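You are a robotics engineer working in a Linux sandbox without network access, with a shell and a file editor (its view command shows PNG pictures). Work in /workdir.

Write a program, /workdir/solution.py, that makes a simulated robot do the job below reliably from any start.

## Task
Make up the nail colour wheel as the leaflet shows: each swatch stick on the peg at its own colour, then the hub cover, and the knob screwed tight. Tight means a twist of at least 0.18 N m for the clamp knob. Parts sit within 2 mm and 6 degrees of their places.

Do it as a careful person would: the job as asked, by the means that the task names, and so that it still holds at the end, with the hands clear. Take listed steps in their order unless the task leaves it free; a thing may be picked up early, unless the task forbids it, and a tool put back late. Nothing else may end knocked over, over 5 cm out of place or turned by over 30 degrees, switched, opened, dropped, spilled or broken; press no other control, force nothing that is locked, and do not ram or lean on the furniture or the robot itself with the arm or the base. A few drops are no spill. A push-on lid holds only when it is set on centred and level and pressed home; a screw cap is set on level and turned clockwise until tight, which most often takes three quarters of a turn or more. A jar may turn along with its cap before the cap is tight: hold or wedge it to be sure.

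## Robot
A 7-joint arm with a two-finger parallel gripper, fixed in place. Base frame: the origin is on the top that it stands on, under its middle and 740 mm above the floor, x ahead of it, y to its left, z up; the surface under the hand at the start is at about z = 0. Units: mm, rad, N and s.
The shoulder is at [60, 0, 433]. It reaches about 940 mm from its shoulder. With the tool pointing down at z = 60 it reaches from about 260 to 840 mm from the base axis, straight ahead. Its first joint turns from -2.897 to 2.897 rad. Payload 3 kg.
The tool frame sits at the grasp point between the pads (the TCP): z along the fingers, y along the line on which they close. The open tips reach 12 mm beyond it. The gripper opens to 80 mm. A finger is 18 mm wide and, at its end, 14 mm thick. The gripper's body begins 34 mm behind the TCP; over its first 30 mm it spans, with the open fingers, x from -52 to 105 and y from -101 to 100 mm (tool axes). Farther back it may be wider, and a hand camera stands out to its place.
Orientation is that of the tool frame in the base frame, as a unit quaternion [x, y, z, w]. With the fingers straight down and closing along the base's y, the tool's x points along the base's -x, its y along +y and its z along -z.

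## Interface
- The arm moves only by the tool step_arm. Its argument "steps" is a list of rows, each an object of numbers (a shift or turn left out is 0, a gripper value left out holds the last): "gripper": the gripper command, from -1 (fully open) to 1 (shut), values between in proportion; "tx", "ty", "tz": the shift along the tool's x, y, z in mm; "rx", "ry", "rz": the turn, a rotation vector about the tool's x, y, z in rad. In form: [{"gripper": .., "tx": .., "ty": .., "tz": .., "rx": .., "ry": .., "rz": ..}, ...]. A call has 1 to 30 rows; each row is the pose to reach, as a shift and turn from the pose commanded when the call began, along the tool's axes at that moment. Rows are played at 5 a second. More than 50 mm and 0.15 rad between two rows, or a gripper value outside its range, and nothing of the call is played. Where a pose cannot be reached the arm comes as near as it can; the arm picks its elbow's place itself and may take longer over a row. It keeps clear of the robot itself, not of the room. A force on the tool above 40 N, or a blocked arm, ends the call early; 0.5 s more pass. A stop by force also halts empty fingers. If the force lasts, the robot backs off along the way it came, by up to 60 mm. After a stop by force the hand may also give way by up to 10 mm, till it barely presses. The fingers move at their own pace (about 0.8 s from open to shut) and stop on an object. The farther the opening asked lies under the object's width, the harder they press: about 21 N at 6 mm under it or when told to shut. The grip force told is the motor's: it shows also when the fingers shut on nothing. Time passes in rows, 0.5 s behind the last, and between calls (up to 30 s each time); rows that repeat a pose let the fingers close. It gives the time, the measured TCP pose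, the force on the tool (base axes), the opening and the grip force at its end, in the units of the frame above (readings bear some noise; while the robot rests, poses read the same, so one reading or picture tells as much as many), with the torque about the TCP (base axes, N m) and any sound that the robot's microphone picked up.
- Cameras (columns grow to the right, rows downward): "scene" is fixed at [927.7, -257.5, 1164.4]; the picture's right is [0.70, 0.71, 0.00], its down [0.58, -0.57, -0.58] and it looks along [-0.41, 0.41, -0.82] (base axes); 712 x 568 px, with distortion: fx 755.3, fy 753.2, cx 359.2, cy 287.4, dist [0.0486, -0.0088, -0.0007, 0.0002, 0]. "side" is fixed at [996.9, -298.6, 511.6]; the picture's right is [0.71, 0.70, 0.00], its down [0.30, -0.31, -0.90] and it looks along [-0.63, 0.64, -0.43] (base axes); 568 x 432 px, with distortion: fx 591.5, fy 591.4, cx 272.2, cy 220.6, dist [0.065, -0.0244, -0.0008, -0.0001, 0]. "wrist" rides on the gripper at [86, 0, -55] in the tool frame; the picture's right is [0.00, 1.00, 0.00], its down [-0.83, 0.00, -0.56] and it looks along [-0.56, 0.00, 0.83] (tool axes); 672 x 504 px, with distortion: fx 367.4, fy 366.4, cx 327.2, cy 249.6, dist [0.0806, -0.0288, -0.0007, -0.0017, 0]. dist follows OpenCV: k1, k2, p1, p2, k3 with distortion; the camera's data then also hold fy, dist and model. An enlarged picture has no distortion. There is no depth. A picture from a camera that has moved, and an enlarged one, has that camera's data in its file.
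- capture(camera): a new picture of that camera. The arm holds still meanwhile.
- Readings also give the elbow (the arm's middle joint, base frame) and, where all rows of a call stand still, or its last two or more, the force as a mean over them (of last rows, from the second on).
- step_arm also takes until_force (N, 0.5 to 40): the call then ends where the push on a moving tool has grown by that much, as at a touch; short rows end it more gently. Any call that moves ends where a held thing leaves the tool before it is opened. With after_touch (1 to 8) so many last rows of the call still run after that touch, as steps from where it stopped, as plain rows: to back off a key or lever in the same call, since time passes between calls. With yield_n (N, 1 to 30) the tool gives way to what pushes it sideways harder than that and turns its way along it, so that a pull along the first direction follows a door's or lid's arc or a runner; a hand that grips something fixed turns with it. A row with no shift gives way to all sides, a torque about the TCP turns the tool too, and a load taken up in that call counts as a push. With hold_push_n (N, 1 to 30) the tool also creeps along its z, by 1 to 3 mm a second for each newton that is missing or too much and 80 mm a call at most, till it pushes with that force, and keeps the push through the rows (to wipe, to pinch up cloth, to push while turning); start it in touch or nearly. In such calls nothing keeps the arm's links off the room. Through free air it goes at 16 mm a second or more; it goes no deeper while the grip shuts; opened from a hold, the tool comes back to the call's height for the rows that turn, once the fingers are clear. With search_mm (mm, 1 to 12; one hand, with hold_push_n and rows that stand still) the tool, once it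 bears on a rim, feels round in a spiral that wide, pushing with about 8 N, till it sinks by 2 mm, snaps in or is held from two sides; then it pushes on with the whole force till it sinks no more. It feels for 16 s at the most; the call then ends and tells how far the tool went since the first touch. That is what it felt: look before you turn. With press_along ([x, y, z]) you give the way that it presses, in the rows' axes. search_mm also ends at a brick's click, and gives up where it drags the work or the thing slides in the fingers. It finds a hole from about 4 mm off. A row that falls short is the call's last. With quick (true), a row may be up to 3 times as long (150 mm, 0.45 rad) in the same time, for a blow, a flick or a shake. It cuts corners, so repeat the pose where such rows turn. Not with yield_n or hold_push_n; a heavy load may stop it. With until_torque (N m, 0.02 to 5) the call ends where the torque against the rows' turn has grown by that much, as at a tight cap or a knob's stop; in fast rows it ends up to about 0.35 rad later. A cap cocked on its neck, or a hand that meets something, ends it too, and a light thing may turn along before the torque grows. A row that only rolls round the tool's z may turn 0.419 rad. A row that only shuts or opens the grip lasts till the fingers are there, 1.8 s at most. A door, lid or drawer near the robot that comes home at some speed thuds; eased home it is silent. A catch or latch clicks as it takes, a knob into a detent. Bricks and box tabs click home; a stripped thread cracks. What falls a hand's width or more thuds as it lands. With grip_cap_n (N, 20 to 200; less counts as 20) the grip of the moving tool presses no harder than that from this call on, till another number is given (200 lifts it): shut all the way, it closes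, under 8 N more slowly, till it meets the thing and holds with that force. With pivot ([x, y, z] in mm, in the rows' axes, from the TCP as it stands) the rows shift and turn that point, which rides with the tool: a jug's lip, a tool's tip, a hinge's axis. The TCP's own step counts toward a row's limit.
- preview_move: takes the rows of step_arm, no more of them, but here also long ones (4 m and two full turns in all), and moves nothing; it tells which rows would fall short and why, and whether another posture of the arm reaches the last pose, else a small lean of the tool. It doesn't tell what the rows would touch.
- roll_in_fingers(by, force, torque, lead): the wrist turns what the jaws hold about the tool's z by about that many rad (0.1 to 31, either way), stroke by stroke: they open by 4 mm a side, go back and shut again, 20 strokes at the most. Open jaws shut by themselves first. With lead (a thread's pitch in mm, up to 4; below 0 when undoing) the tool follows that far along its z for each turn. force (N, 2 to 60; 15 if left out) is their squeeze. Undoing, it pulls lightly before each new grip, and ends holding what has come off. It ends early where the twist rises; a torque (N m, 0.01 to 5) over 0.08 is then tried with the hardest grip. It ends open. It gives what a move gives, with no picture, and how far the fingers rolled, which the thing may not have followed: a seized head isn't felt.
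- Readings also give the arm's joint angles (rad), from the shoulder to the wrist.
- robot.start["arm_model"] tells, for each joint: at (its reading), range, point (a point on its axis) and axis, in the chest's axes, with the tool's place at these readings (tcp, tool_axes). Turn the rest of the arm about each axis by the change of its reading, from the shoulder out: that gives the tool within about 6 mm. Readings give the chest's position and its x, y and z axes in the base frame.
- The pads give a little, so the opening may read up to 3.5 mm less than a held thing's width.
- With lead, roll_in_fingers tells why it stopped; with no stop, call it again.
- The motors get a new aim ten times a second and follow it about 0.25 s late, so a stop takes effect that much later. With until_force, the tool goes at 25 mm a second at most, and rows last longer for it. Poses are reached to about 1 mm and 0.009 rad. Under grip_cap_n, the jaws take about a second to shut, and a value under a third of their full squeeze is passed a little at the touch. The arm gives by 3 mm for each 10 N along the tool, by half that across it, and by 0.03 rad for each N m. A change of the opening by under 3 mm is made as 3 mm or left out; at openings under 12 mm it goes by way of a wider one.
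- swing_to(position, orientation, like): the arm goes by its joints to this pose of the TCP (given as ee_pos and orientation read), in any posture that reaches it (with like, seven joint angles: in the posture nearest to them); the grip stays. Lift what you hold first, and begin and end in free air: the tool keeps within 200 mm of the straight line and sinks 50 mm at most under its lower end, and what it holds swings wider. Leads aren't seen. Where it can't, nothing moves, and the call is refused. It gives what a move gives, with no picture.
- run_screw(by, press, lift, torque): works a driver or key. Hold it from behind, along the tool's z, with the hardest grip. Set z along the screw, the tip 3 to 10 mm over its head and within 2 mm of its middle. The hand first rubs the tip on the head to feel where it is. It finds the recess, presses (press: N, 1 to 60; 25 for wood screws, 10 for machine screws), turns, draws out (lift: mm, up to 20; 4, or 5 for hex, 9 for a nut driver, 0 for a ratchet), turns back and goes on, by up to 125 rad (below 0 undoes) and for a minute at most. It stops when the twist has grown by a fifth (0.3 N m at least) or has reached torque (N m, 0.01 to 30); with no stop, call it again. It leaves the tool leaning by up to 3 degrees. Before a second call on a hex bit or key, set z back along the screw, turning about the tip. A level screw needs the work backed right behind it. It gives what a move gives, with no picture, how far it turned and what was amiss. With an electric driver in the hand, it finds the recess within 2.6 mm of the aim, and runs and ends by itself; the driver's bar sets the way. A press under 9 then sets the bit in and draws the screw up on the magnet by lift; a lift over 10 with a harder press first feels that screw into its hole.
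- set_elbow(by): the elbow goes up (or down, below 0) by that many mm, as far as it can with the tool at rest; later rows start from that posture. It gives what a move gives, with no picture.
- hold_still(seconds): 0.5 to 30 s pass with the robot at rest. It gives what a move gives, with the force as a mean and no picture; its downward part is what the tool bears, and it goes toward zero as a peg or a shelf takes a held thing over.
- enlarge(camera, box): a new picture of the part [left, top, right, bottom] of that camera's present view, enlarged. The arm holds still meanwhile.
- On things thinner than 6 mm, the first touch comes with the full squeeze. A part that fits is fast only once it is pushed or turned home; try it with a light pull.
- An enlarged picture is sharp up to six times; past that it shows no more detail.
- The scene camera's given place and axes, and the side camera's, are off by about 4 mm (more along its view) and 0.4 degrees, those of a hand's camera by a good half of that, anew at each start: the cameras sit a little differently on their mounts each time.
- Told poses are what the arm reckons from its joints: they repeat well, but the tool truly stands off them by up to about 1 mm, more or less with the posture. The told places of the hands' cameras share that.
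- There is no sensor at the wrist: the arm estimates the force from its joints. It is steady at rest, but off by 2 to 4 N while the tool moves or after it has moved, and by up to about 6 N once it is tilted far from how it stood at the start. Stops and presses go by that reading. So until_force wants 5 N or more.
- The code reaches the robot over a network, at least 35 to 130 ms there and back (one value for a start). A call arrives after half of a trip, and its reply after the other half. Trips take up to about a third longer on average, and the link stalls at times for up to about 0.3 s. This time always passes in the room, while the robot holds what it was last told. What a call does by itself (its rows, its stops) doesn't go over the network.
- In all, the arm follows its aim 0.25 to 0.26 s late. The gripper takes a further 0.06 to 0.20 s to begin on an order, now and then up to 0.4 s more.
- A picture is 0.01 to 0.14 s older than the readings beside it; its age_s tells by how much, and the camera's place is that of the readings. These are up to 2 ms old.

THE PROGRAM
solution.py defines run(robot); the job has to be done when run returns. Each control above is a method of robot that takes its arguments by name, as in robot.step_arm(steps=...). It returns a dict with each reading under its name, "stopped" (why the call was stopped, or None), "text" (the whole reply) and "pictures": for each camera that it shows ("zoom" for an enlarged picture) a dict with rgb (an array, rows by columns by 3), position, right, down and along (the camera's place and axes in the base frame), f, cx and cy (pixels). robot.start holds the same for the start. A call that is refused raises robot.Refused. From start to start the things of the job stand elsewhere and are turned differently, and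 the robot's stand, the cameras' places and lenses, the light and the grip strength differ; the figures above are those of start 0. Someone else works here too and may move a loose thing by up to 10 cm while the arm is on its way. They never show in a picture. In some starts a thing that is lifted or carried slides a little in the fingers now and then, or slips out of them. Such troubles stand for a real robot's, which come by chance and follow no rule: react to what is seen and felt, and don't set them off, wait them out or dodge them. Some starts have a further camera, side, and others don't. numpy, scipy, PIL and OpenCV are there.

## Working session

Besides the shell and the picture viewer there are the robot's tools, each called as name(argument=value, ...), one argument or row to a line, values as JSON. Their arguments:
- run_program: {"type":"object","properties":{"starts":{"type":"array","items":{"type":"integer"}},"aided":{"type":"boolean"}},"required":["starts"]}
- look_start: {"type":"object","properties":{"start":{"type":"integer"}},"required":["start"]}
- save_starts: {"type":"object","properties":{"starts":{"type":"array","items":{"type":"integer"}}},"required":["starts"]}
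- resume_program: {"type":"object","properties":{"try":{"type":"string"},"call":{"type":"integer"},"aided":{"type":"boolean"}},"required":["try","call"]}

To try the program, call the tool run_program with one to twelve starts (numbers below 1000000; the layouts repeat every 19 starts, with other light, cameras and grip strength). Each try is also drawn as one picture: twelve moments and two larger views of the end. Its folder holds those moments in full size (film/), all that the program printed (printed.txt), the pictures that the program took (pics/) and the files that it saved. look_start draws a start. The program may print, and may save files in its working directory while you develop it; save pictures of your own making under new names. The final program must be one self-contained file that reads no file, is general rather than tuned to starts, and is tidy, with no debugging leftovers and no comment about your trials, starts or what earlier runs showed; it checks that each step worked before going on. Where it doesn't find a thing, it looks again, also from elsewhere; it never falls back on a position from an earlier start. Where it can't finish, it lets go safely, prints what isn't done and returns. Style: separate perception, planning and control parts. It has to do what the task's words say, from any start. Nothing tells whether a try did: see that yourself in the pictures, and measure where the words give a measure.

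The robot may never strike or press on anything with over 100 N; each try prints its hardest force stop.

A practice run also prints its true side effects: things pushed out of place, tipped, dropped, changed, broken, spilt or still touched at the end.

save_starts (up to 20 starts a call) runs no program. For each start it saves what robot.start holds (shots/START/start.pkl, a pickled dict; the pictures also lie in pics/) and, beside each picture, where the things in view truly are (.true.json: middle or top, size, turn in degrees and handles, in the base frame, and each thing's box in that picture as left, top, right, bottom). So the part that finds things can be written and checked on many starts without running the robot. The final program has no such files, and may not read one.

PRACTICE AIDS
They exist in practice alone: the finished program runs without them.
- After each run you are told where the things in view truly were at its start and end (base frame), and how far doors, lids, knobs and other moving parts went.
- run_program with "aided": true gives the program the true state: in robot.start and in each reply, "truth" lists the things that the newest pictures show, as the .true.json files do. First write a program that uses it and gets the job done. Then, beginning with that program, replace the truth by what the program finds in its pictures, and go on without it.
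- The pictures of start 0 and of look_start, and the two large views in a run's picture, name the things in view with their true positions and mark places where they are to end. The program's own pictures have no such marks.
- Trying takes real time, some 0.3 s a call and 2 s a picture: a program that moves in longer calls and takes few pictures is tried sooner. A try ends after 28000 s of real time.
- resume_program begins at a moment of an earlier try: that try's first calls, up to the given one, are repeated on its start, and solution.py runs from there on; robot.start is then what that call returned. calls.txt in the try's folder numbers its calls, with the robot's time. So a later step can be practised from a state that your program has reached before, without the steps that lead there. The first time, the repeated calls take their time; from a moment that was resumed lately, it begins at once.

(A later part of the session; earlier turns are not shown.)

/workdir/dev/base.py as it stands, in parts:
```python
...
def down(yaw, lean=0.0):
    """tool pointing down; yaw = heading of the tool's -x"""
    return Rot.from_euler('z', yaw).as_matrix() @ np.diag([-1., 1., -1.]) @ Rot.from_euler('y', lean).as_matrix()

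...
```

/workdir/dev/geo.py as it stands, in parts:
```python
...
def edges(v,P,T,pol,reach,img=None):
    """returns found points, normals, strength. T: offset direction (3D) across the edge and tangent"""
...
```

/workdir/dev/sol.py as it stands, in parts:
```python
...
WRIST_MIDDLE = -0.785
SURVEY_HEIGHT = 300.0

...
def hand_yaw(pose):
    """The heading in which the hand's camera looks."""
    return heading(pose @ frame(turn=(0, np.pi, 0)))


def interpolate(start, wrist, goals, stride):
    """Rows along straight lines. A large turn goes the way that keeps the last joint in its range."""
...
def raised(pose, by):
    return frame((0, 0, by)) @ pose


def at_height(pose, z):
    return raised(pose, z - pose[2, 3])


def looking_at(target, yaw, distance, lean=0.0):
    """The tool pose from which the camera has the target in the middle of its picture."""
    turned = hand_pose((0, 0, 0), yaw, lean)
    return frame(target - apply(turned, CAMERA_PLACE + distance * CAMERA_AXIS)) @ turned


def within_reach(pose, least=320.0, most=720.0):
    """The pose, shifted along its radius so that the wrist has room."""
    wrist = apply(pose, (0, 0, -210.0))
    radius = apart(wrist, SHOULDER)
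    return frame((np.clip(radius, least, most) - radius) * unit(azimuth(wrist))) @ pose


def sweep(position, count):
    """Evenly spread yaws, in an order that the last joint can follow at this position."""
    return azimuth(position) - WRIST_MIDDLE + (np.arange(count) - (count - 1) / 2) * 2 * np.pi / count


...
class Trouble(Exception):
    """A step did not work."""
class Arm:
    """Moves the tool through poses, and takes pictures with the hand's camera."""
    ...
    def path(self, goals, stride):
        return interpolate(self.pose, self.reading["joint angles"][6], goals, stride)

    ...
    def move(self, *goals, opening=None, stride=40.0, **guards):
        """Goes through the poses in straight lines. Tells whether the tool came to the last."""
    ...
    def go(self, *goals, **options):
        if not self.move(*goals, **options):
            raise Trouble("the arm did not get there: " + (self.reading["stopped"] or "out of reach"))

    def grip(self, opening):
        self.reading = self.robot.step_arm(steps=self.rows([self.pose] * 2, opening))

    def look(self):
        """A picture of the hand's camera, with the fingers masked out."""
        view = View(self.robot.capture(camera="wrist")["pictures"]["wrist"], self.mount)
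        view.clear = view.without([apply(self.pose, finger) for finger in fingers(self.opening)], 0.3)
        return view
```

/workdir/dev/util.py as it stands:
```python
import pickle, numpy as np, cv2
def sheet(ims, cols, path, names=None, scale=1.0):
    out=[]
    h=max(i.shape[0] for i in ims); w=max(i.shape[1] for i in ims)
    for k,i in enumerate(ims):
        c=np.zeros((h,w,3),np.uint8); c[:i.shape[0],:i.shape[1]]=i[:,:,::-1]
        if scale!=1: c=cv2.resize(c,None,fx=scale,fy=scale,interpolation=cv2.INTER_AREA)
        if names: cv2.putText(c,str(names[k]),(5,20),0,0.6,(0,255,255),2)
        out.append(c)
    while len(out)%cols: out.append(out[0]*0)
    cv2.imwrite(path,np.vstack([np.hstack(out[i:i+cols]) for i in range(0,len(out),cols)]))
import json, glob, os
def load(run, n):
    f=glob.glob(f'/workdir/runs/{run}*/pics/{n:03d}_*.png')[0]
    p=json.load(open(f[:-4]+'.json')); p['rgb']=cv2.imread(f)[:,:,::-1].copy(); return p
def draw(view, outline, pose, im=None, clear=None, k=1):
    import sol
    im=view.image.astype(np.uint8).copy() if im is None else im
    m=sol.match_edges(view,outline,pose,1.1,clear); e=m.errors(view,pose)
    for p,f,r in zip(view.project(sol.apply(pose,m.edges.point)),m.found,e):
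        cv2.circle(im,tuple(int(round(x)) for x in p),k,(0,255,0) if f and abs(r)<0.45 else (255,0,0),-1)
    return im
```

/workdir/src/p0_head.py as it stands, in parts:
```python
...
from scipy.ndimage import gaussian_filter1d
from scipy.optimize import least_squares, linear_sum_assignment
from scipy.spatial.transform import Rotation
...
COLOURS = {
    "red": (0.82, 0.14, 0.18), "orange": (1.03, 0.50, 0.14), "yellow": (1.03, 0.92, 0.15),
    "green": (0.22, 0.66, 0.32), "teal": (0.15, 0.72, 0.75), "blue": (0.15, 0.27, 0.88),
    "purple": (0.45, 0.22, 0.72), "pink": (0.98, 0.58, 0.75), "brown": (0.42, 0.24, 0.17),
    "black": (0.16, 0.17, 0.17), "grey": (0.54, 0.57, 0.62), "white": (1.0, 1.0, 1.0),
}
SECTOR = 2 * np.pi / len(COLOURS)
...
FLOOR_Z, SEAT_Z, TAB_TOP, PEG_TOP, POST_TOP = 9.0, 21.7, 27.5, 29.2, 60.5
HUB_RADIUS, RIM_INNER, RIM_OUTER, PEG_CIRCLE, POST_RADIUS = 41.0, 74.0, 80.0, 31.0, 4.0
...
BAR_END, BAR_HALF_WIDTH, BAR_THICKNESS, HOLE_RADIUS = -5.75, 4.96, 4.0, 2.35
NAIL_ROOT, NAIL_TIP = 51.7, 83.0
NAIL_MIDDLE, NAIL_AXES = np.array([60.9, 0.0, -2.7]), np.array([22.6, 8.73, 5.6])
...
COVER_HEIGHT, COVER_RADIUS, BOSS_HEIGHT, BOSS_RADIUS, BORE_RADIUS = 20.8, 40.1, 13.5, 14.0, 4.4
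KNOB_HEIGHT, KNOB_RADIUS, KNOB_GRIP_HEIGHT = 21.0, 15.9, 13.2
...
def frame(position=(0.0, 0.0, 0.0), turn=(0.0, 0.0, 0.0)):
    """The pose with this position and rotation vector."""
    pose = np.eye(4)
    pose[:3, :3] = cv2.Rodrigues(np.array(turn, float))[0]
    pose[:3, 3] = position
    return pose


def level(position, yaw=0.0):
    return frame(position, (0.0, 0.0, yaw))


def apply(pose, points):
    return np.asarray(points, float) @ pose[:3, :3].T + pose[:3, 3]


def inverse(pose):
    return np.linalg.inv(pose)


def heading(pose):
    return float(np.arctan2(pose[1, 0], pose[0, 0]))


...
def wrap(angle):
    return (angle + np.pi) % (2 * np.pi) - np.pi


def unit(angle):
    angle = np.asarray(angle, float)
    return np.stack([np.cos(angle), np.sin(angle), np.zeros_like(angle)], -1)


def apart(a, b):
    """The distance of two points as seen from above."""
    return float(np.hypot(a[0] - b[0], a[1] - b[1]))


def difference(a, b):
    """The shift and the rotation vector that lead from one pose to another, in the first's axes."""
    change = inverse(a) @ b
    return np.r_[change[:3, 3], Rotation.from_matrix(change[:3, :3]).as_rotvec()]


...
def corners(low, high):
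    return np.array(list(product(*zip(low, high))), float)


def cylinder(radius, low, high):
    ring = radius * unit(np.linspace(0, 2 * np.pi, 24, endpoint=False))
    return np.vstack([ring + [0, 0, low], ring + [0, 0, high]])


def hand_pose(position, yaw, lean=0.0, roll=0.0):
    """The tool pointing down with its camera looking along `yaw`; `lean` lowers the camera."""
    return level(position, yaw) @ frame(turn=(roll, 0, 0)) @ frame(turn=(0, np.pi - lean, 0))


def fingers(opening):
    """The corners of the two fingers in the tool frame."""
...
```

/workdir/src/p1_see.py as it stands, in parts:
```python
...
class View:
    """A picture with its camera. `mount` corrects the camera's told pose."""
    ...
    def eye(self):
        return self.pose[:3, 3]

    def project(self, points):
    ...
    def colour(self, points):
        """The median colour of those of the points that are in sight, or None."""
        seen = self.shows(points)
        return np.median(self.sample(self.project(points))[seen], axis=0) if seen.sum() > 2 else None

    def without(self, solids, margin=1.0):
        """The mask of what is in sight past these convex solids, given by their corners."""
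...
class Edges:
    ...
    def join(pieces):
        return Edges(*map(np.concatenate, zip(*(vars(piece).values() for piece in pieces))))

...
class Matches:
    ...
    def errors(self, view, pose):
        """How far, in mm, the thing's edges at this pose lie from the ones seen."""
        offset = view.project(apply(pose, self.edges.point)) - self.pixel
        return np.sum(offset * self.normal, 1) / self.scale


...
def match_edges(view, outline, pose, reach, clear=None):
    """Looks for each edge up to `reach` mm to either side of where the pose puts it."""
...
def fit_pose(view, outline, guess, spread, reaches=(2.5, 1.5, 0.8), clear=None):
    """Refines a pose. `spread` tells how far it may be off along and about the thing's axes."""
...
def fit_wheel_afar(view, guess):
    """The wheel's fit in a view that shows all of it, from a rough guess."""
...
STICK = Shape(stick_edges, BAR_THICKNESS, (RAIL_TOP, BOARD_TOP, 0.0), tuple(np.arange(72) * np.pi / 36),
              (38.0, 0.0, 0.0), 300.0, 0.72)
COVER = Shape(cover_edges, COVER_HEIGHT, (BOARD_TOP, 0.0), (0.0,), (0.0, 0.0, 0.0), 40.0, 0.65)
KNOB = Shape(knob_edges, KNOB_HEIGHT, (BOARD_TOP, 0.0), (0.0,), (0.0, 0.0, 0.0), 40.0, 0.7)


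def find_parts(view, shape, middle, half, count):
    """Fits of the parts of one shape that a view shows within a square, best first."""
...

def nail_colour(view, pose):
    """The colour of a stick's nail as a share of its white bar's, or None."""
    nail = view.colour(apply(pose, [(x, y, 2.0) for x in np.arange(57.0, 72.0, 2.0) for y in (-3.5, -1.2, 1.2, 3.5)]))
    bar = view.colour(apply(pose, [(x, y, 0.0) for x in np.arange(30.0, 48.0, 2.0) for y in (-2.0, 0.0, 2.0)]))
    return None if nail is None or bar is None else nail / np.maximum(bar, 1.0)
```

```bash
cd /workdir && cat > dev/ed.py <<'E'
class Ed:
    def __init__(s,p): s.p='/workdir/src/'+p; s.s=open(s.p).read()
    def __enter__(s): return s
    def __exit__(s,t,*a):
        if t is None: open(s.p,'w').write(s.s)
    def rep(s,a,b):
        assert a in s.s, a
        s.s=s.s.replace(a,b)
    def between(s,a,b,new):
        i=s.s.index(a); j=s.s.index(b,i+1) if b else len(s.s)
        s.s=s.s[:i]+new+s.s[j:]
    def add(s,t): s.s=s.s.rstrip()+'\n\n\n'+t.strip('\n')+'\n\n\n'
E
python3 - <<'E'
import sys; sys.path.insert(0,'dev')
from ed import Ed
with Ed('p0_head.py') as e:
    e.rep("from scipy.optimize import least_squares, linear_sum_assignment","from scipy.optimize import least_squares")
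    e.add('''
def stick_solids(pose):
    """A stick as two convex solids, given by their corners."""
    bar = corners((BAR_END, -BAR_HALF_WIDTH, -BAR_THICKNESS), (NAIL_ROOT, BAR_HALF_WIDTH, 0.0))
    nail = corners((NAIL_ROOT, -NAIL_AXES[1], -BAR_THICKNESS), (NAIL_TIP, NAIL_AXES[1], 2.0))
    return [apply(pose, bar), apply(pose, nail)]


def post_solid(wheel):
    return apply(wheel, cylinder(POST_RADIUS, SEAT_Z, POST_TOP))


def seat(wheel, name):
    """The pose in which a part is to end."""
    if name in COLOURS:
        turn = -SECTOR * list(COLOURS).index(name)
        return wheel @ level(PEG_CIRCLE * unit(turn) + [0, 0, SEAT_Z + BAR_THICKNESS], turn)
    return wheel @ frame((0, 0, SEAT_Z + BAR_THICKNESS + COVER_HEIGHT + KNOB_HEIGHT * (name == "knob")))
''')
with Ed('p1_see.py') as e:
    e.rep('(38.0, 0.0, 0.0), 300.0, 0.72)','(38.0, 0.0, 0.0), 300.0, 0.74)')
    e.rep('40.0, 0.65)','40.0, 0.7)')
    e.rep('''40.0, 0.7)


def find_parts''','''40.0, 0.8)
SHAPES = {**dict.fromkeys(COLOURS, STICK), "cover": COVER, "knob": KNOB}


def find_parts''')
    e.between('def nail_colour',None,'''def colour_mismatch(view, pose):
    """How unlike each of the colours a stick's nail is, allowing for shade and gloss."""
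    nail = view.colour(apply(pose, [(x, y, 2.0) for x in np.arange(55.0, 70.0, 2.0) for y in (-3.5, -1.2, 1.2, 3.5)]))
    bar = view.colour(apply(pose, [(x, y, 0.0) for x in np.arange(36.0, 49.0, 2.0) for y in (-2.0, 0.0, 2.0)]))
    if nail is None or bar is None:
        return {}
    paint = (np.array(list(COLOURS.values())) * [1.0, 1.04, 1.12]) ** 2.2
    mismatch = [np.linalg.norm((np.exp(shade) * (paint + gloss)) ** (1 / 2.2) - nail / (bar + 1), axis=1)
                + 0.06 * shade ** 2
                for shade, gloss in product(np.linspace(-1.8, 1.2, 21), (0.01, 0.025, 0.05, 0.08, 0.12))]
    return dict(zip(COLOURS, np.min(mismatch, axis=0)))


def sight_parts(view, shapes, middle, half):
    """What a view shows within a square, as (doubt, name, pose) for each name that a part may have."""
    sightings = []
    for shape in shapes:
        for fit in find_parts(view, shape, middle, half, 14 if shape is STICK else 3):
            names = (colour_mismatch(view, fit.pose) if shape is STICK
                     else {name: 0.0 for name in SHAPES if SHAPES[name] is shape})
            sightings += [(mismatch + 0.5 * (1 - fit.quality), name, fit.pose) for name, mismatch in names.items()]
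    return sightings


def same_part(a, b):
    """Whether two sightings are of one part, though they may differ about its height."""
    return apart(a[:3, 3], b[:3, 3]) < 32 and abs(apply(inverse(a), b[:3, 3])[1]) < 14


def name_parts(sightings, last_known):
    """Gives each name to one part at most, the clearest cases first."""
    def doubt(sighting):
        value, name, pose = sighting
        return value - 0.12 * (name in last_known and same_part(last_known[name], pose))

    named = {}
    for sighting in sorted(sightings, key=doubt):
        _, name, pose = sighting
        if doubt(sighting) < 0.3 and name not in named and not any(same_part(pose, other) for other in named.values()):
            named[name] = pose
    return named


def fit_held_stick(view, guess, clear):
    """The fit of a stick in the fingers, where it may have slid or tipped."""
    spread = (1.5, 0.4, 0.8, 0.03, 0.02, 0.01)
    fit = fit_pose(view, stick_edges, guess, spread, (1.5, 1.0, 0.6), clear)
    return fit


def track_wheel(view, guess, clear):
    return fit_pose(view, wheel_edges, guess, (2.0, 2.0, 0.5, 0.002, 0.002, 0.02), (2.0, 1.2, 0.7), clear)


''')
with Ed('p2_plan.py') as e:
    e.rep("SURVEY_HEIGHT = 300.0","SURVEY_HEIGHT, CARRY_HEIGHT = 285.0, 90.0")
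    e.add('''
def stick_grasp(stick, depth=5.0, along=29.0):
    return hand_pose(apply(stick, (along, 0.0, 0.0)) + [0, 0, depth], heading(stick))
''')
E
cat > src/p4_job.py <<'E'
class Job:
    """The steps of the job, and what is known of the things on the table."""

    def __init__(self, robot):
        self.robot = robot
        self.arm = Arm(robot)
        self.wheel = None
        self.parts = {}
        self.done = []

    def travel(self, goal, **options):
        """Goes up, across and down. The hand turns only above the wheel, where there is room."""
        start = self.arm.pose
        height = max(start[2, 3], goal[2, 3], CARRY_HEIGHT)
        way = [at_height(start, height)]
        if abs(wrap(hand_yaw(goal) - hand_yaw(start))) > 0.3 and height < SURVEY_HEIGHT - 20:
            middle = np.r_[self.wheel[:2, 3], height]
            way += [hand_pose(middle, hand_yaw(start)), hand_pose(middle, hand_yaw(goal))]
        self.arm.go(*way, at_height(goal, height), goal, **options)

    def spot_wheel(self):
        spots = [spot for name, picture in self.robot.start["pictures"].items() if name == "scene" for spot in spot_wheel(View(picture))]
        self.wheel = max(spots, key=lambda spot: spot[0])[1]
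        self.arm.go(at_height(self.arm.pose, max(SURVEY_HEIGHT, self.arm.pose[2, 3])))
        self.arm.go(frame(np.r_[self.wheel[:2, 3], SURVEY_HEIGHT] - self.arm.pose[:3, 3]) @ self.arm.pose)

    def calibrate(self):
        sights = []
        for yaw in np.tile(sweep(self.wheel[:3, 3], 4), 3):
            self.travel(looking_at(self.wheel[:3, 3] + 10 * unit(yaw) + [0, 0, 15], yaw, 190.0))
            view = self.arm.look()
            fit = fit_wheel_afar(view, self.wheel)
            if fit.quality > 0.7:
                self.wheel = fit.pose
                sights = sights[-3:] + [(view.told, fit.pose)]
                mount, wheel, misfit = calibrate(sights)
                if len(sights) == 4 and misfit < 0.8:
                    self.arm.mount, self.wheel = mount, wheel
                    return
        raise Trouble("the wheel was not seen well enough to measure it")

    def survey(self, names):
        sightings = []
        centre = self.wheel[:3, 3] * [1, 1, 0]
        for yaw in sweep(centre, 6)[::-1]:
            self.travel(within_reach(hand_pose(centre + [0, 0, SURVEY_HEIGHT] + 30 * unit(yaw), yaw, 0.08)))
            view = self.arm.look()
            sightings += sight_parts(view, {SHAPES[name] for name in names}, view.eye + 220 * unit(yaw), 270.0)
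        self.parts.update(name_parts(sightings, {}))

    def hidden(self, view, *solids):
        placed = [solid for name in self.done if name in COLOURS for solid in stick_solids(seat(self.wheel, name))]
        return view.without([post_solid(self.wheel), *placed, *solids])

    def pick_stick(self, name, depth):
        self.travel(at_height(stick_grasp(self.parts[name]), CARRY_HEIGHT), opening=24.0)
        view = self.arm.look()
        named = name_parts(sight_parts(view, [STICK], apply(self.parts[name], STICK.middle), 60.0), self.parts)
        stick = fit_pose(view, stick_edges, named[name], (1, 1, 1, 0.01, 0.01, 0.02), (1.2, 0.7)).pose
        grasp = stick_grasp(stick, depth)
        self.arm.go(raised(grasp, 16.0))
        self.arm.go(grasp, until_force=8.0)
        self.arm.grip(0.0)
        return inverse(self.arm.pose) @ stick

    def place_stick(self, name, held):
        self.travel(raised(seat(self.wheel, name), 18.0) @ inverse(held))
        view = self.arm.look()
        stick = fit_held_stick(view, self.arm.pose @ held, view.without([post_solid(self.wheel)])).pose
        self.wheel = track_wheel(view, self.wheel, self.hidden(view, *stick_solids(stick))).pose
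        held = inverse(self.arm.pose) @ stick
        goal = seat(self.wheel, name) @ inverse(held)
        self.arm.go(raised(goal, 10.0))
        self.arm.move(raised(goal, 0.3), stride=2.5, until_force=6.0)
        self.arm.grip(16.0)
        self.arm.go(raised(self.arm.pose, 14.0), stride=7.0)
        self.arm.go(at_height(self.arm.pose, CARRY_HEIGHT))
        view = self.arm.look()
        fit = fit_pose(view, stick_edges, seat(self.wheel, name), (1, 1, 1, 0.01, 0.03, 0.02), (2.0, 1.2, 0.7), view.without([post_solid(self.wheel)]))
        self.done.append(name)
        return fit


E
cat > dev/dbg.py <<'E'

import pickle as _pk, builtins as _b, time as _time
np.set_printoptions(suppress=True, linewidth=200)
_LOG = []
def _p6(P, ref=None):
    d = difference(np.eye(4) if ref is None else ref, P)
    return f"{d[:3].round(2)} {np.degrees(d[3:]).round(1)}"
def _sup(f): return f"q={f.quality:.2f} " + " ".join(f"{k}:{v:.2f}" for k, v in f.support.items())
class _Robot:
    def __init__(s, r): s._r = r; s.start = r.start; s.Refused = r.Refused; s.n = 0; s.truth = None; s.last = r.start
    def __getattr__(s, name):
        def call(**kw):
            s.n += 1
            r = getattr(s._r, name)(**kw)
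            if r.get('truth'): s.truth = r['truth']
            if name in ('capture', 'enlarge'): _LOG.append(dict(n=s.n, pic=list(r['pictures'].values())[0], reading={k: v for k, v in s.last.items() if k != 'pictures'}, truth=r.get('truth')))
            elif name != 'preview_move':
                s.last = r
                t = r['text'].split('time_s')[0].strip().replace('\n', ' ')
                if r.get('stopped') or 'sound' in r or name != 'step_arm' or 'out of reach' in t or 'until_force' in kw:
                    print(f"   [{s.n} {r['time_s']:.0f}s {name}] {r['ee_pos']} F={r['force']} T={r['ft_torque']} w={r['width']} stopped={r.get('stopped')} {r.get('sound','')} | {t[:260]}")
            return r
        return call
E
cat > dev/x_place.py <<'E'

def run(robot):
    robot = _Robot(robot)
    job = Job(robot)
    global fit_held_stick, track_wheel
    f0, f1 = fit_held_stick, track_wheel
    def fit_held_stick(view, guess, clear):
        f = f0(view, guess, clear); print('  held change', _p6(f.pose, guess), _sup(f), 'w', job.arm.opening); return f
    def track_wheel(view, guess, clear):
        f = f1(view, guess, clear); print('  wheel change', _p6(f.pose, guess), _sup(f)); return f
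    try:
        job.spot_wheel(); job.calibrate(); print('mount', _p6(job.arm.mount), 'wheel', _p6(job.wheel))
        job.survey(list(SHAPES))
        print({k: tuple(apply(p, SHAPES[k].middle).round().astype(int).tolist()) for k, p in job.parts.items()})
        for i, name in enumerate(COLOURS):
            print(name, robot.n)
            held = job.pick_stick(name, (5.0, -1.0, 2.5)[i % 3]); print('  held', _p6(held), 'w', job.arm.opening, job.arm.reading['grasp_force'])
            fit = job.place_stick(name, held)
            print('  seated', _p6(fit.pose, seat(job.wheel, name)), _sup(fit), job.arm.reading['joint angles'])
    finally:
        _pk.dump(dict(log=_LOG, mount=job.arm.mount, wheel=job.wheel, parts=job.parts), open('out.pkl', 'wb'))
E
cat > dev/mk.sh <<'E'
#!/bin/bash
cd /workdir; cat src/p[0-9]*.py | python3 -c "import sys; print(sys.stdin.read().rstrip())" > dev/sol.py; cp dev/sol.py solution.py
if [ -n "$1" ]; then cat dev/dbg.py "$@" >> solution.py; fi
python3 -m py_compile solution.py
E
dev/mk.sh dev/x_place.py
```

```text
(no output)
```

run_program(
  starts=[13],
  aided=true,
)

```text
start 13: the program crashed; ended at 144 s after 63 calls; force stops 0; side effects: swatch yellow is still touched; picture: runs/008_start13/film.png
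truly, at the start (base frame, mm): colour wheel base middle [453.0, 334.0, 30.0], turned 177.0 degrees; swatch stick middle [206.0, 241.0, 34.0], turned 174.0 degrees; swatch stick middle [630.0, 305.0, 34.0], turned 1.0 degrees; swatch stick middle [217.0, 355.0, 34.0], turned 174.0 degrees; swatch stick middle [203.0, 204.0, 34.0], turned 174.0 degrees; swatch stick middle [629.0, 381.0, 34.0], turned 1.0 degrees; swatch stick middle [631.0, 229.0, 34.0], turned 1.0 degrees; swatch stick middle [214.0, 317.0, 34.0], turned 174.0 degrees; swatch stick middle [632.0, 191.0, 34.0], turned 1.0 degrees; swatch stick middle [221.0, 393.0, 34.0], turned 174.0 degrees; swatch stick middle [629.0, 343.0, 34.0], turned 1.0 degrees; swatch stick middle [210.0, 279.0, 34.0], turned 174.0 degrees; swatch stick middle [630.0, 267.0, 34.0], turned 1.0 degrees; hub cover middle [97.0, 309.0, 31.0], turned 174.0 degrees; clamp knob middle [746.0, 268.0, 31.0], turned -179.0 degrees; colour wheel leaflet middle [402.0, 564.0, 133.0], turned 0.0 degrees
truly, at the end (base frame, mm): colour wheel base middle [453.0, 334.0, 30.0], turned 177.0 degrees; swatch stick middle [451.0, 264.0, 24.0], turned -92.0 degrees; swatch stick middle [414.0, 272.0, 26.0], turned -121.0 degrees; swatch stick middle [448.0, 326.0, 87.0], turned -128.0 degrees; swatch stick middle [203.0, 204.0, 34.0], turned 174.0 degrees; swatch stick middle [629.0, 381.0, 34.0], turned 1.0 degrees; swatch stick middle [631.0, 229.0, 34.0], turned 1.0 degrees; swatch stick middle [214.0, 317.0, 34.0], turned 174.0 degrees; swatch stick middle [632.0, 191.0, 34.0], turned 1.0 degrees; swatch stick middle [221.0, 393.0, 34.0], turned 174.0 degrees; swatch stick middle [629.0, 343.0, 34.0], turned 1.0 degrees; swatch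 stick middle [210.0, 279.0, 34.0], turned 174.0 degrees; swatch stick middle [630.0, 267.0, 34.0], turned 1.0 degrees; hub cover middle [97.0, 309.0, 31.0], turned 174.0 degrees; clamp knob middle [746.0, 268.0, 31.0], turned -179.0 degrees; colour wheel leaflet middle [402.0, 564.0, 133.0], turned 0.0 degrees
 24), 'green': (191, 196, 24)}
red 22
   [27 72s step_arm] [216.5, 240.4, 40.2] F=[0.1, 1.8, 0.8] T=[-0.3, -0.18, -0.06] w=23.9 stopped=None  | 
  held [28.92  0.51  4.3 ] [   0.5 -179.7    0.9] w 9.4 19.9
  held change [ 0.39  0.07 -0.11] [-0.4 -0.3 -0.1] q=0.66 end:1.00 hole:1.00 nail:1.00 root:1.00 side:1.00 w 9.4
  wheel change [-0.1   0.2  -0.19] [-0.  -0.2  0. ] q=0.60 divider:0.89 hub:1.00 rim:0.79
   [34 88s step_arm] [451.1, 274.9, 30.4] F=[-0.4, 0.3, -0.8] T=[-0.08, -0.06, -0.02] w=9.4 stopped=None  | 
  seated [0.46 0.21 0.05] [0.1 1.4 0.2] q=0.77 end:0.00 hole:0.50 nail:1.00 root:1.00 side:0.97 [-1.293, -1.162, 2.068, 2.262, 1.534, 0.944, 1.311]
orange 38
   [43 101s step_arm] [620.4, 305.7, 33.9] F=[-1.0, 0.0, 0.1] T=[0.05, -0.05, 0.06] w=24.5 stopped=None  | 
  held [28.93 -0.42 -0.3 ] [  0.1 179.7   0.3] w 9.2 20.0
  held change [-0.58  0.91  0.02] [-0.1 -0.2 -0.1] q=0.48 end:1.00 hole:1.00 nail:1.00 root:1.00 side:1.00 w 9.2
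  wheel change [-0.19  0.08 -0.01] [-0.1 -0.  -0. ] q=0.57 divider:0.87 hub:1.00 rim:0.88
   [49 112s step_arm] [420.6, 284.2, 31.8] F=[0.6, 0.8, -0.7] T=[-0.16, 0.15, 0.04] w=9.2 stopped=stopped in row 4: the force on the tool changed by as much as was asked; the commanded pose now lies on the row's line, as far along as the tool got  | 
  seated [ 0.2  -1.15  0.29] [0.  2.2 1.3] q=0.38 end:0.00 hole:0.29 nail:0.48 root:0.00 side:0.65 [-1.197, -1.145, 2.072, 2.325, 1.576, 0.92, 1.855]
yellow 53
   [59 131s step_arm] [227.4, 353.9, 38.0] F=[0.7, 0.4, -0.6] T=[0.01, 0.04, 0.16] w=24.1 stopped=None  | 
  held [29.37  0.23  2.76] [ -0.3 179.8   0.5] w 9.4 19.8
Traceback (most recent call last):
  File "solution.py", line 899, in run
    fit = job.place_stick(name, held)
  File "solution.py", line 844, in place_stick
    self.travel(raised(seat(self.wheel, name), 18.0) @ inverse(held))
    ~~~~~~~~~~~^^^^^^^^^^^^^^^^^^^^^^^^^^^^^^^^^^^^^^^^^^^^^^^^^^^^^^
  File "solution.py", line 796, in travel
    self.arm.go(*way, at_height(goal, height), goal, **options)
    ~~~~~~~~~~~^^^^^^^^^^^^^^^^^^^^^^^^^^^^^^^^^^^^^^^^^^^^^^^^
  File "solution.py", line 766, in go
    raise Trouble("the arm did not get there: " + (self.reading["stopped"] or "out of reach"))
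<run_path>.Trouble: the arm did not get there: out of reach
```

```bash
cd /workdir && head -c 900 runs/008_start13/printed.txt; sed -n 58,66p runs/008_start13/calls.txt | cut -c1-250; python3 -c "
import sys; sys.path.insert(0,'dev')
import pickle, util
o=pickle.load(open('runs/008_start13/out.pkl','rb'))
for l in o['log']: print(l['n'], l['reading']['ee_pos'], l['reading']['joint angles'], l['reading']['elbow'])
util.sheet([l['pic']['rgb'] for l in o['log'][10:16]],3,'dev/a.png',names=[l['n'] for l in o['log'][10:16]])
"
```

```text
mount [ 2.04 -0.43 -0.35] [ 0.  0. -0.] wheel [453.59 333.5    0.  ] [ -0.   -0.  -92.6]
{'knob': (744, 268, 41), 'white': (630, 266, 35), 'cover': (95, 310, 40), 'grey': (211, 279, 35), 'black': (629, 343, 35), 'yellow': (218, 355, 35), 'teal': (629, 381, 34), 'orange': (630, 305, 34), 'brown': (222, 392, 34), 'pink': (631, 190, 35), 'blue': (631, 228, 34), 'purple': (214, 317, 34), 'red': (195, 238, 24), 'green': (191, 196, 24)}
red 22
   [27 72s step_arm] [216.5, 240.4, 40.2] F=[0.1, 1.8, 0.8] T=[-0.3, -0.18, -0.06] w=23.9 stopped=None  | 
  held [28.92  0.51  4.3 ] [   0.5 -179.7    0.9] w 9.4 19.9
  held change [ 0.39  0.07 -0.11] [-0.4 -0.3 -0.1] q=0.66 end:1.00 hole:1.00 nail:1.00 root:1.00 side:1.00 w 9.4
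  wheel change [-0.1   0.2  -0.19] [-0.  -0.2  0. ] q=0.60 divider:0.89 hub:1.00 rim:0.79
   [34 88s step_arm] [451.1, 274.9, 30.4] F=[-0.4, 0.3, -0.8] T=[-0.08, -0.06, -0.02] w58 129.5 s step_arm
59 130.9 s step_arm
60 132.3 s step_arm
61 137.1 s step_arm
62 141.9 s step_arm
63 144.2 s step_arm
4 [439.7, 336.4, 117.4] [0.721, 0.515, 0.003, 2.328, -0.012, 0.298, 1.599] [231.0, 150.1, 667.1]
6 [443.8, 324.6, 117.6] [0.36, 0.536, 0.278, 2.325, -0.44, 0.33, 0.316] [267.2, 101.9, 663.8]
8 [463.2, 324.6, 118.1] [0.04, 0.642, 0.548, 2.239, -0.785, 0.457, -1.049] [304.0, 53.1, 643.9]
10 [462.1, 341.5, 117.9] [-0.152, 0.784, 0.771, 2.176, -1.033, 0.609, -2.456] [330.9, 17.0, 615.1]
12 [436.8, 308.8, 284.8] [-0.696, 0.485, 1.401, 2.332, -0.635, 0.92, -2.958] [234.9, -40.0, 706.1]
14 [423.8, 336.4, 285.1] [-0.541, 0.318, 1.271, 2.349, -0.356, 0.785, -2.072] [205.1, 4.8, 726.1]
16 [440.9, 360.8, 284.9] [-0.272, 0.257, 1.011, 2.32, -0.23, 0.668, -1.115] [197.1, 33.9, 727.1]
18 [470.7, 357.6, 285.0] [-0.045, 0.236, 0.752, 2.281, -0.23, 0.627, -0.093] [194.9, 50.1, 726.1]
20 [483.4, 331.4, 284.6] [0.115, 0.188, 0.555, 2.295, -0.257, 0.641, 0.942] [182.0, 58.0, 730.2]
22 [466.2, 306.1, 285.5] [0.215, 0.124, 0.447, 2.337, -0.202, 0.723, 1.944] [163.0, 59.1, 736.9]
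25 [203.6, 237.7, 88.8] [-0.93, -0.62, 2.402, 2.765, 1.827, 0.412, -3.314] [-35.1, 220.1, 655.0]
32 [450.1, 274.1, 48.1] [-1.342, -1.237, 2.152, 2.206, 1.614, 0.915, 1.299] [56.0, 321.1, 493.9]
38 [451.0, 274.8, 90.0] [-1.293, -1.162, 2.068, 2.262, 1.534, 0.944, 1.311] [46.2, 314.1, 521.9]
41 [619.8, 304.8, 89.7] [-1.738, -1.312, 2.084, 1.705, 1.349, 1.04, -0.188] [183.1, 300.1, 475.0]
47 [421.8, 281.9, 43.2] [-1.264, -1.229, 2.169, 2.257, 1.676, 0.892, 1.838] [29.9, 319.1, 495.0]
53 [420.3, 284.0, 90.1] [-1.197, -1.145, 2.072, 2.325, 1.576, 0.92, 1.855] [15.9, 310.1, 527.1]
57 [226.7, 354.0, 90.7] [-0.899, -0.759, 2.314, 2.515, 1.477, 0.532, -2.923] [-53.0, 240.1, 624.0]
```

View /workdir/dev/a.png

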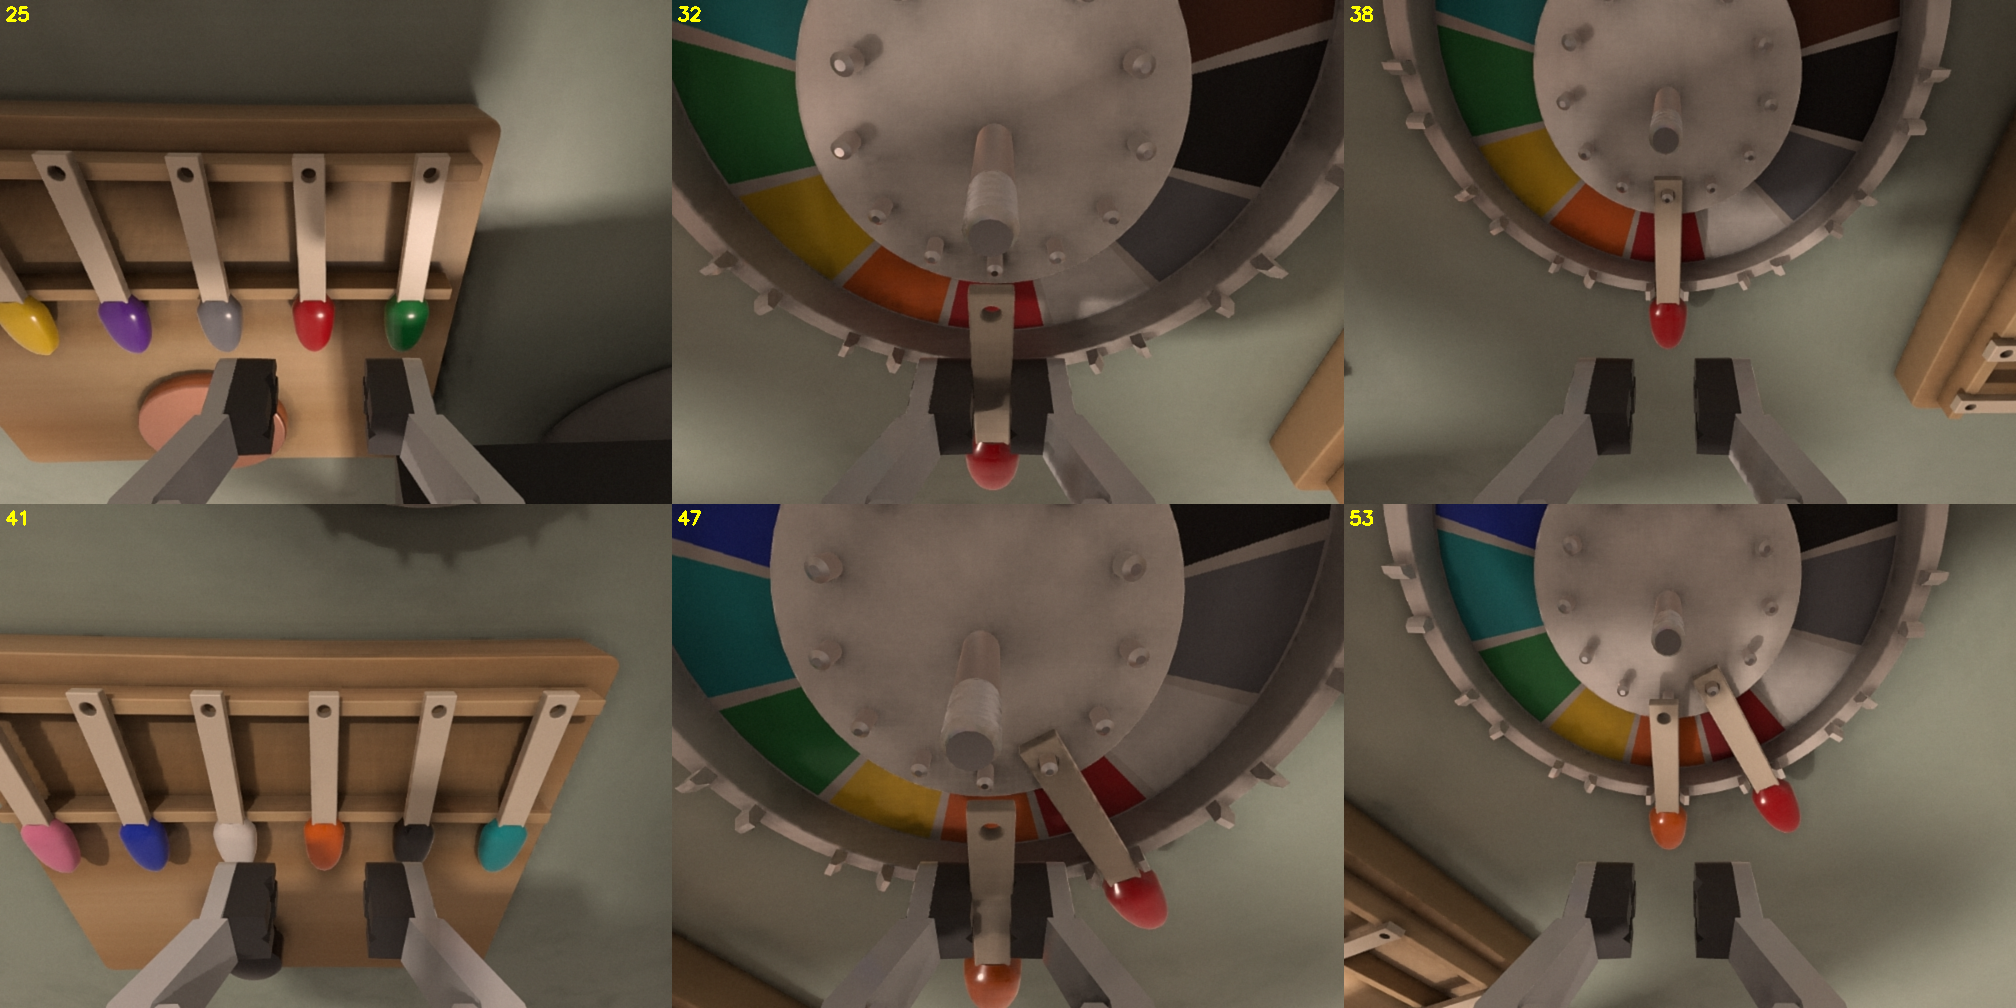

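```bash
cd /workdir && cat >> dev/util.py <<'E'
def overlay(v,items,box,k=3,gain=1.0,extra=None):
    """items: (outline,pose,clear)"""
    import sol
    x0,y0,x1,y1=box
    im=cv2.resize(np.clip(v.image[y0:y1,x0:x1]*gain,0,255).astype(np.uint8),None,fx=k,fy=k,interpolation=cv2.INTER_CUBIC)
    P=lambda q: tuple(int(round(x)) for x in (q-[x0,y0]+0.5)*k-0.5)
    for outline,p,clear in items:
        m=sol.match_edges(v,outline,p,1.2,clear); e=m.errors(v,p)
        for q,f,r,s in zip(v.project(sol.apply(p,m.edges.point)),m.found,e,m.scale):
            cv2.circle(im,P(q),2 if k>1 else 1,(0,255,0) if f and abs(r)<max(0.45,0.9/s) else (255,0,0),-1)
    if extra is not None:
        for q in v.project(extra): cv2.circle(im,P(q),1,(0,128,255),-1)
    return im
def entry(o,n):
    import sol
    l=[l for l in o['log'] if l['n']==n][0]; r=l['reading']
    H=sol.frame(r['ee_pos'],sol.Rotation.from_quat(r['orientation']).as_rotvec())
    v=sol.View(l['pic'],o['mount']); v.clear=v.without([sol.apply(H,f) for f in sol.fingers(r['width'])],0.3)
    return v,H,l
np.set_printoptions(suppress=True,linewidth=200)
def p6(P,ref=np.eye(4)):
    import sol
    d=sol.difference(ref,P); return f"{d[:3].round(2)} {np.degrees(d[3:]).round(2)}"
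E
cat > dev/t_a.py <<'E'
import sys; sys.path.insert(0,'/workdir/dev')
import pickle; from util import *; from sol import *
o=pickle.load(open('runs/008_start13/out.pkl','rb'))
ims=[]
for n,name,d in ((32,'red',4.3),(47,'orange',-0.3)):
    v,H,l=entry(o,n); W=o['wheel']
    g=H@frame((28.7,0.5,d),(0,np.pi,0))
    c=v.without([post_solid(W)]); S=fit_pose(v,stick_edges,g,(1.5,0.4,0.8,0.03,0.02,0.01),(1.5,1,.6),c).pose
    c2=v.without([post_solid(W),*stick_solids(S),*(stick_solids(seat(W,'red')) if n>40 else [])])
    W1=track_wheel(v,W,c2).pose
    W2=fit_pose(v,wheel_edges,W,(3,3,3,0.02,0.02,0.02),(2,1.2,.7),c2).pose
    print(n,'held',p6(inverse(H)@S),'W1',p6(W1,W),'W2',p6(W2,W))
    for Wx in (W1,W2): print('  goal',(seat(Wx,name)@inverse(inverse(H)@S))[:3,3].round(2))
    pegs=np.vstack([apply(seat(W1,k),unit(np.linspace(0,6.28,12))*1.0+[0,0,PEG_TOP-SEAT_Z-4]) for k in COLOURS]+[apply(W1,unit(np.linspace(0,6.28,30))*2.9+[0,0,POST_TOP])])
    ims.append(overlay(v,[(stick_edges,S,c),(wheel_edges,W1,c2)],(150,130,480,500),3,1.7,pegs))
sheet(ims,2,'dev/a.png')
E
python3 dev/t_a.py
```

```text
32 held [28.52  0.57  4.39] [   0.37 -179.93   -1.08] W1 [ 0.22 -0.07 -0.05] [ 0.05 -0.08 -0.02] W2 [ 0.23 -0.07 -0.08] [ 0.08 -0.16 -0.01]
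  goal [450.6  274.27  30.15]
  goal [450.6  274.3   30.19]
47 held [29.69  0.55 -0.5 ] [ -0.18 179.59   0.38] W1 [ 0.01  0.   -0.02] [-0.05 -0.02 -0.01] W2 [ 0.02  0.   -0.04] [-0.09 -0.04 -0.02]
  goal [420.83 283.02  25.05]
  goal [420.84 283.03  25.07]
```

View /workdir/dev/a.png

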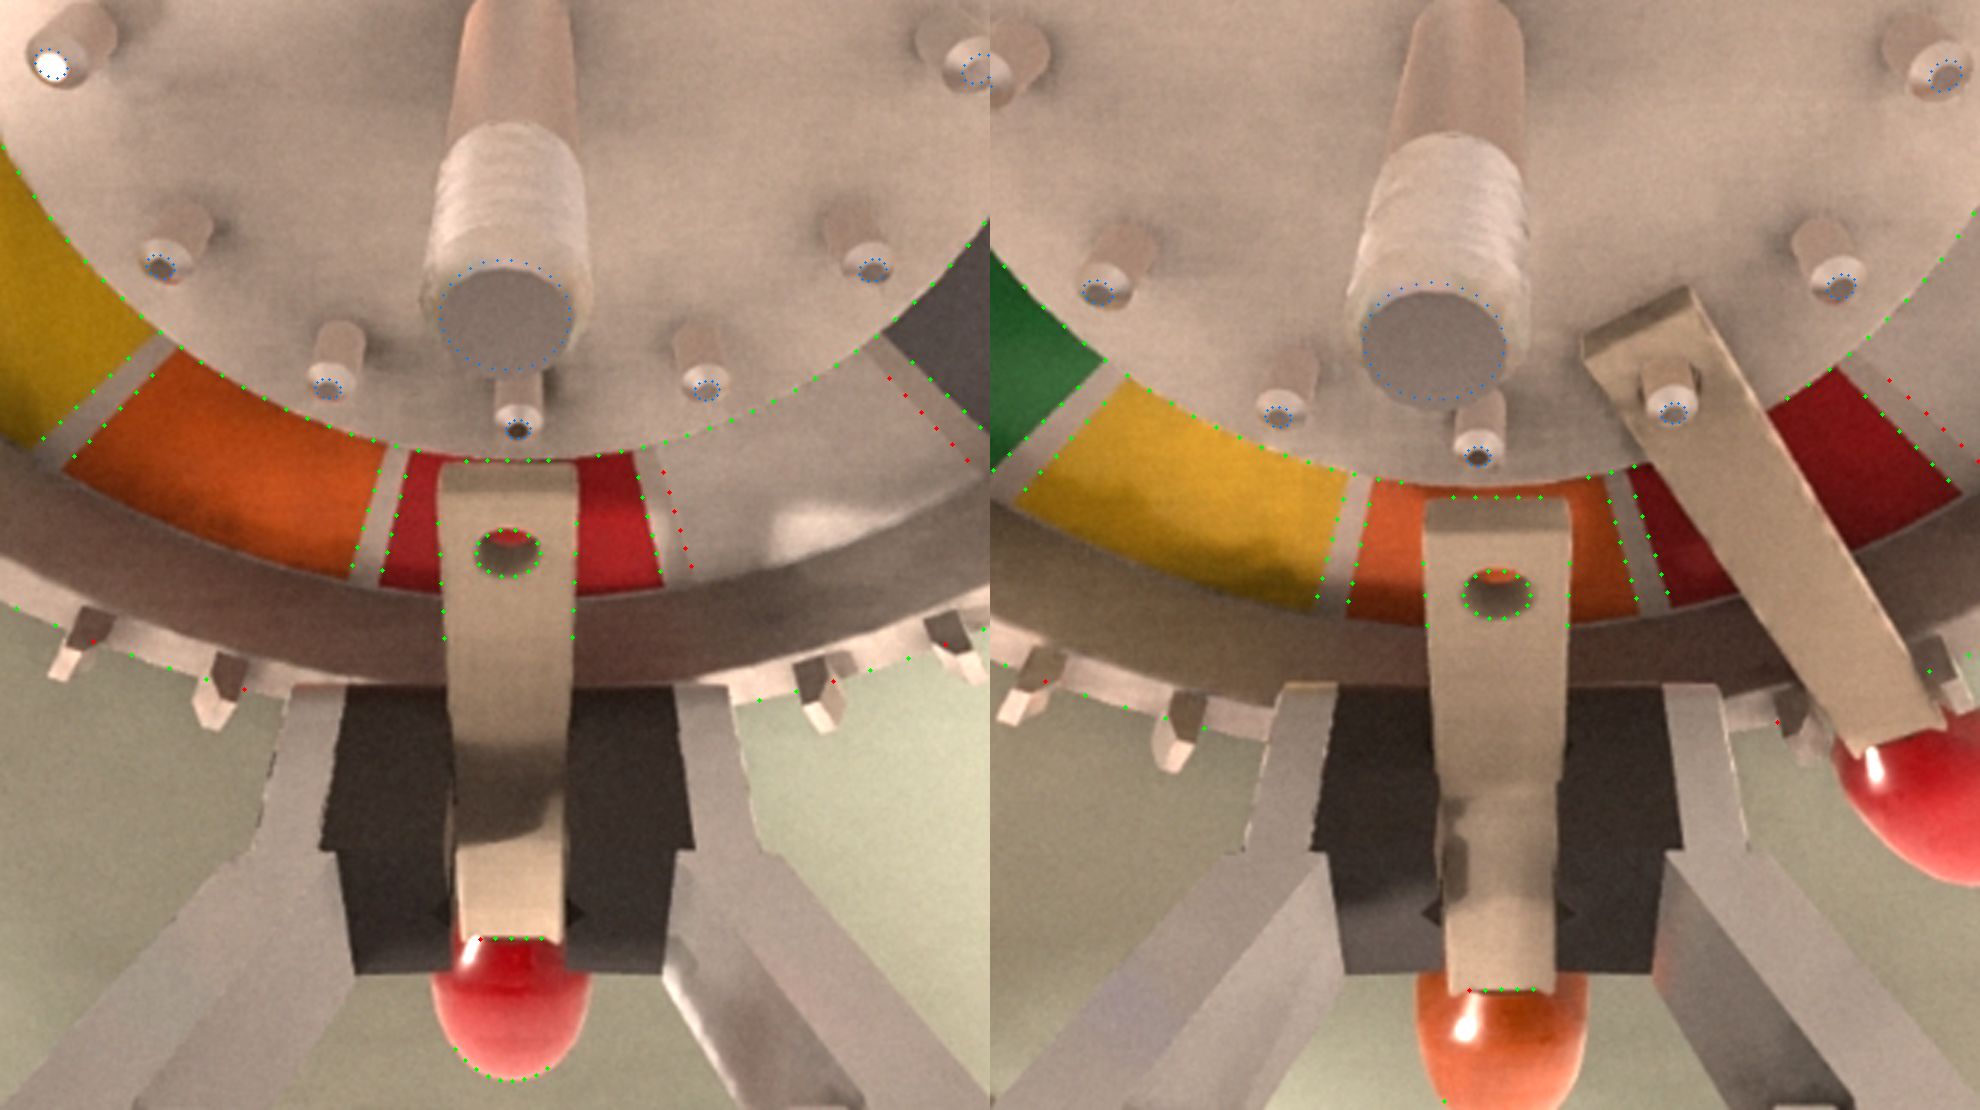

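```bash
cd /workdir && cat > dev/x_track.py <<'E'

def run(robot):
    arm = Arm(robot)
    aim = arm.pose
    def rows(poses):
        out = []
        for p in poses:
            d = difference(aim, p); out.append(dict(zip(("tx", "ty", "tz", "rx", "ry", "rz"), map(float, d))))
        return out
    def go(goal, stride=40.0, rep=1, tag=None, **kw):
        nonlocal aim
        poses = interpolate(aim, arm.reading['joint angles'][6], [goal], stride)
        for i in range(0, len(poses), 20):
            part = poses[i:i+20]
            arm.reading = robot.step_arm(steps=rows(part + part[-1:]*rep), **kw); aim = part[-1]
        if tag: show(tag)
    def show(tag):
        e = arm.pose[:3, 3] - aim[:3, 3]; r = Rotation.from_matrix(arm.pose[:3, :3] @ aim[:3, :3].T).as_rotvec()
        print(f'{tag:10s}', e.round(1), (r*1000).round(0), 'F', arm.reading['force'])
    go(hand_pose((450, 300, 200), 0), tag='start')
    for yaw in (0.5, -1.6, 3.6):
        go(hand_pose((450, 280, 150), yaw), tag='turn'); print(arm.reading['joint angles'], arm.reading['elbow'])
        arm.reading = robot.set_elbow(by=300); show('elbow'); print(arm.reading['joint angles'], arm.reading['elbow'], arm.reading['time_s'], arm.reading['text'].split('time_s')[0])
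        go(raised(aim, -45), tag='down45')
        arm.reading = robot.hold_still(seconds=1); show('hold')
        go(frame((1, 1, -8)) @ aim, tag='1,1,-8')
        go(raised(aim, -4), stride=2, tag='-4')
        go(raised(aim, -6), stride=2, tag='-6 guard', until_force=6)
        go(frame((0.5, 0, 0)) @ aim, tag='.5,0,0')
        go(frame((0.5, 0, 0)) @ aim, tag='.5,0,0')
        go(frame((0, -1, 0)) @ aim, tag='0,-1,0')
        go(raised(aim, 10), tag='+10')
        go(raised(aim, -5), stride=2, tag='-5')
        go(raised(aim, -5), stride=2, tag='-5')
E
dev/mk.sh dev/x_track.py
```

```text
(no output)
```

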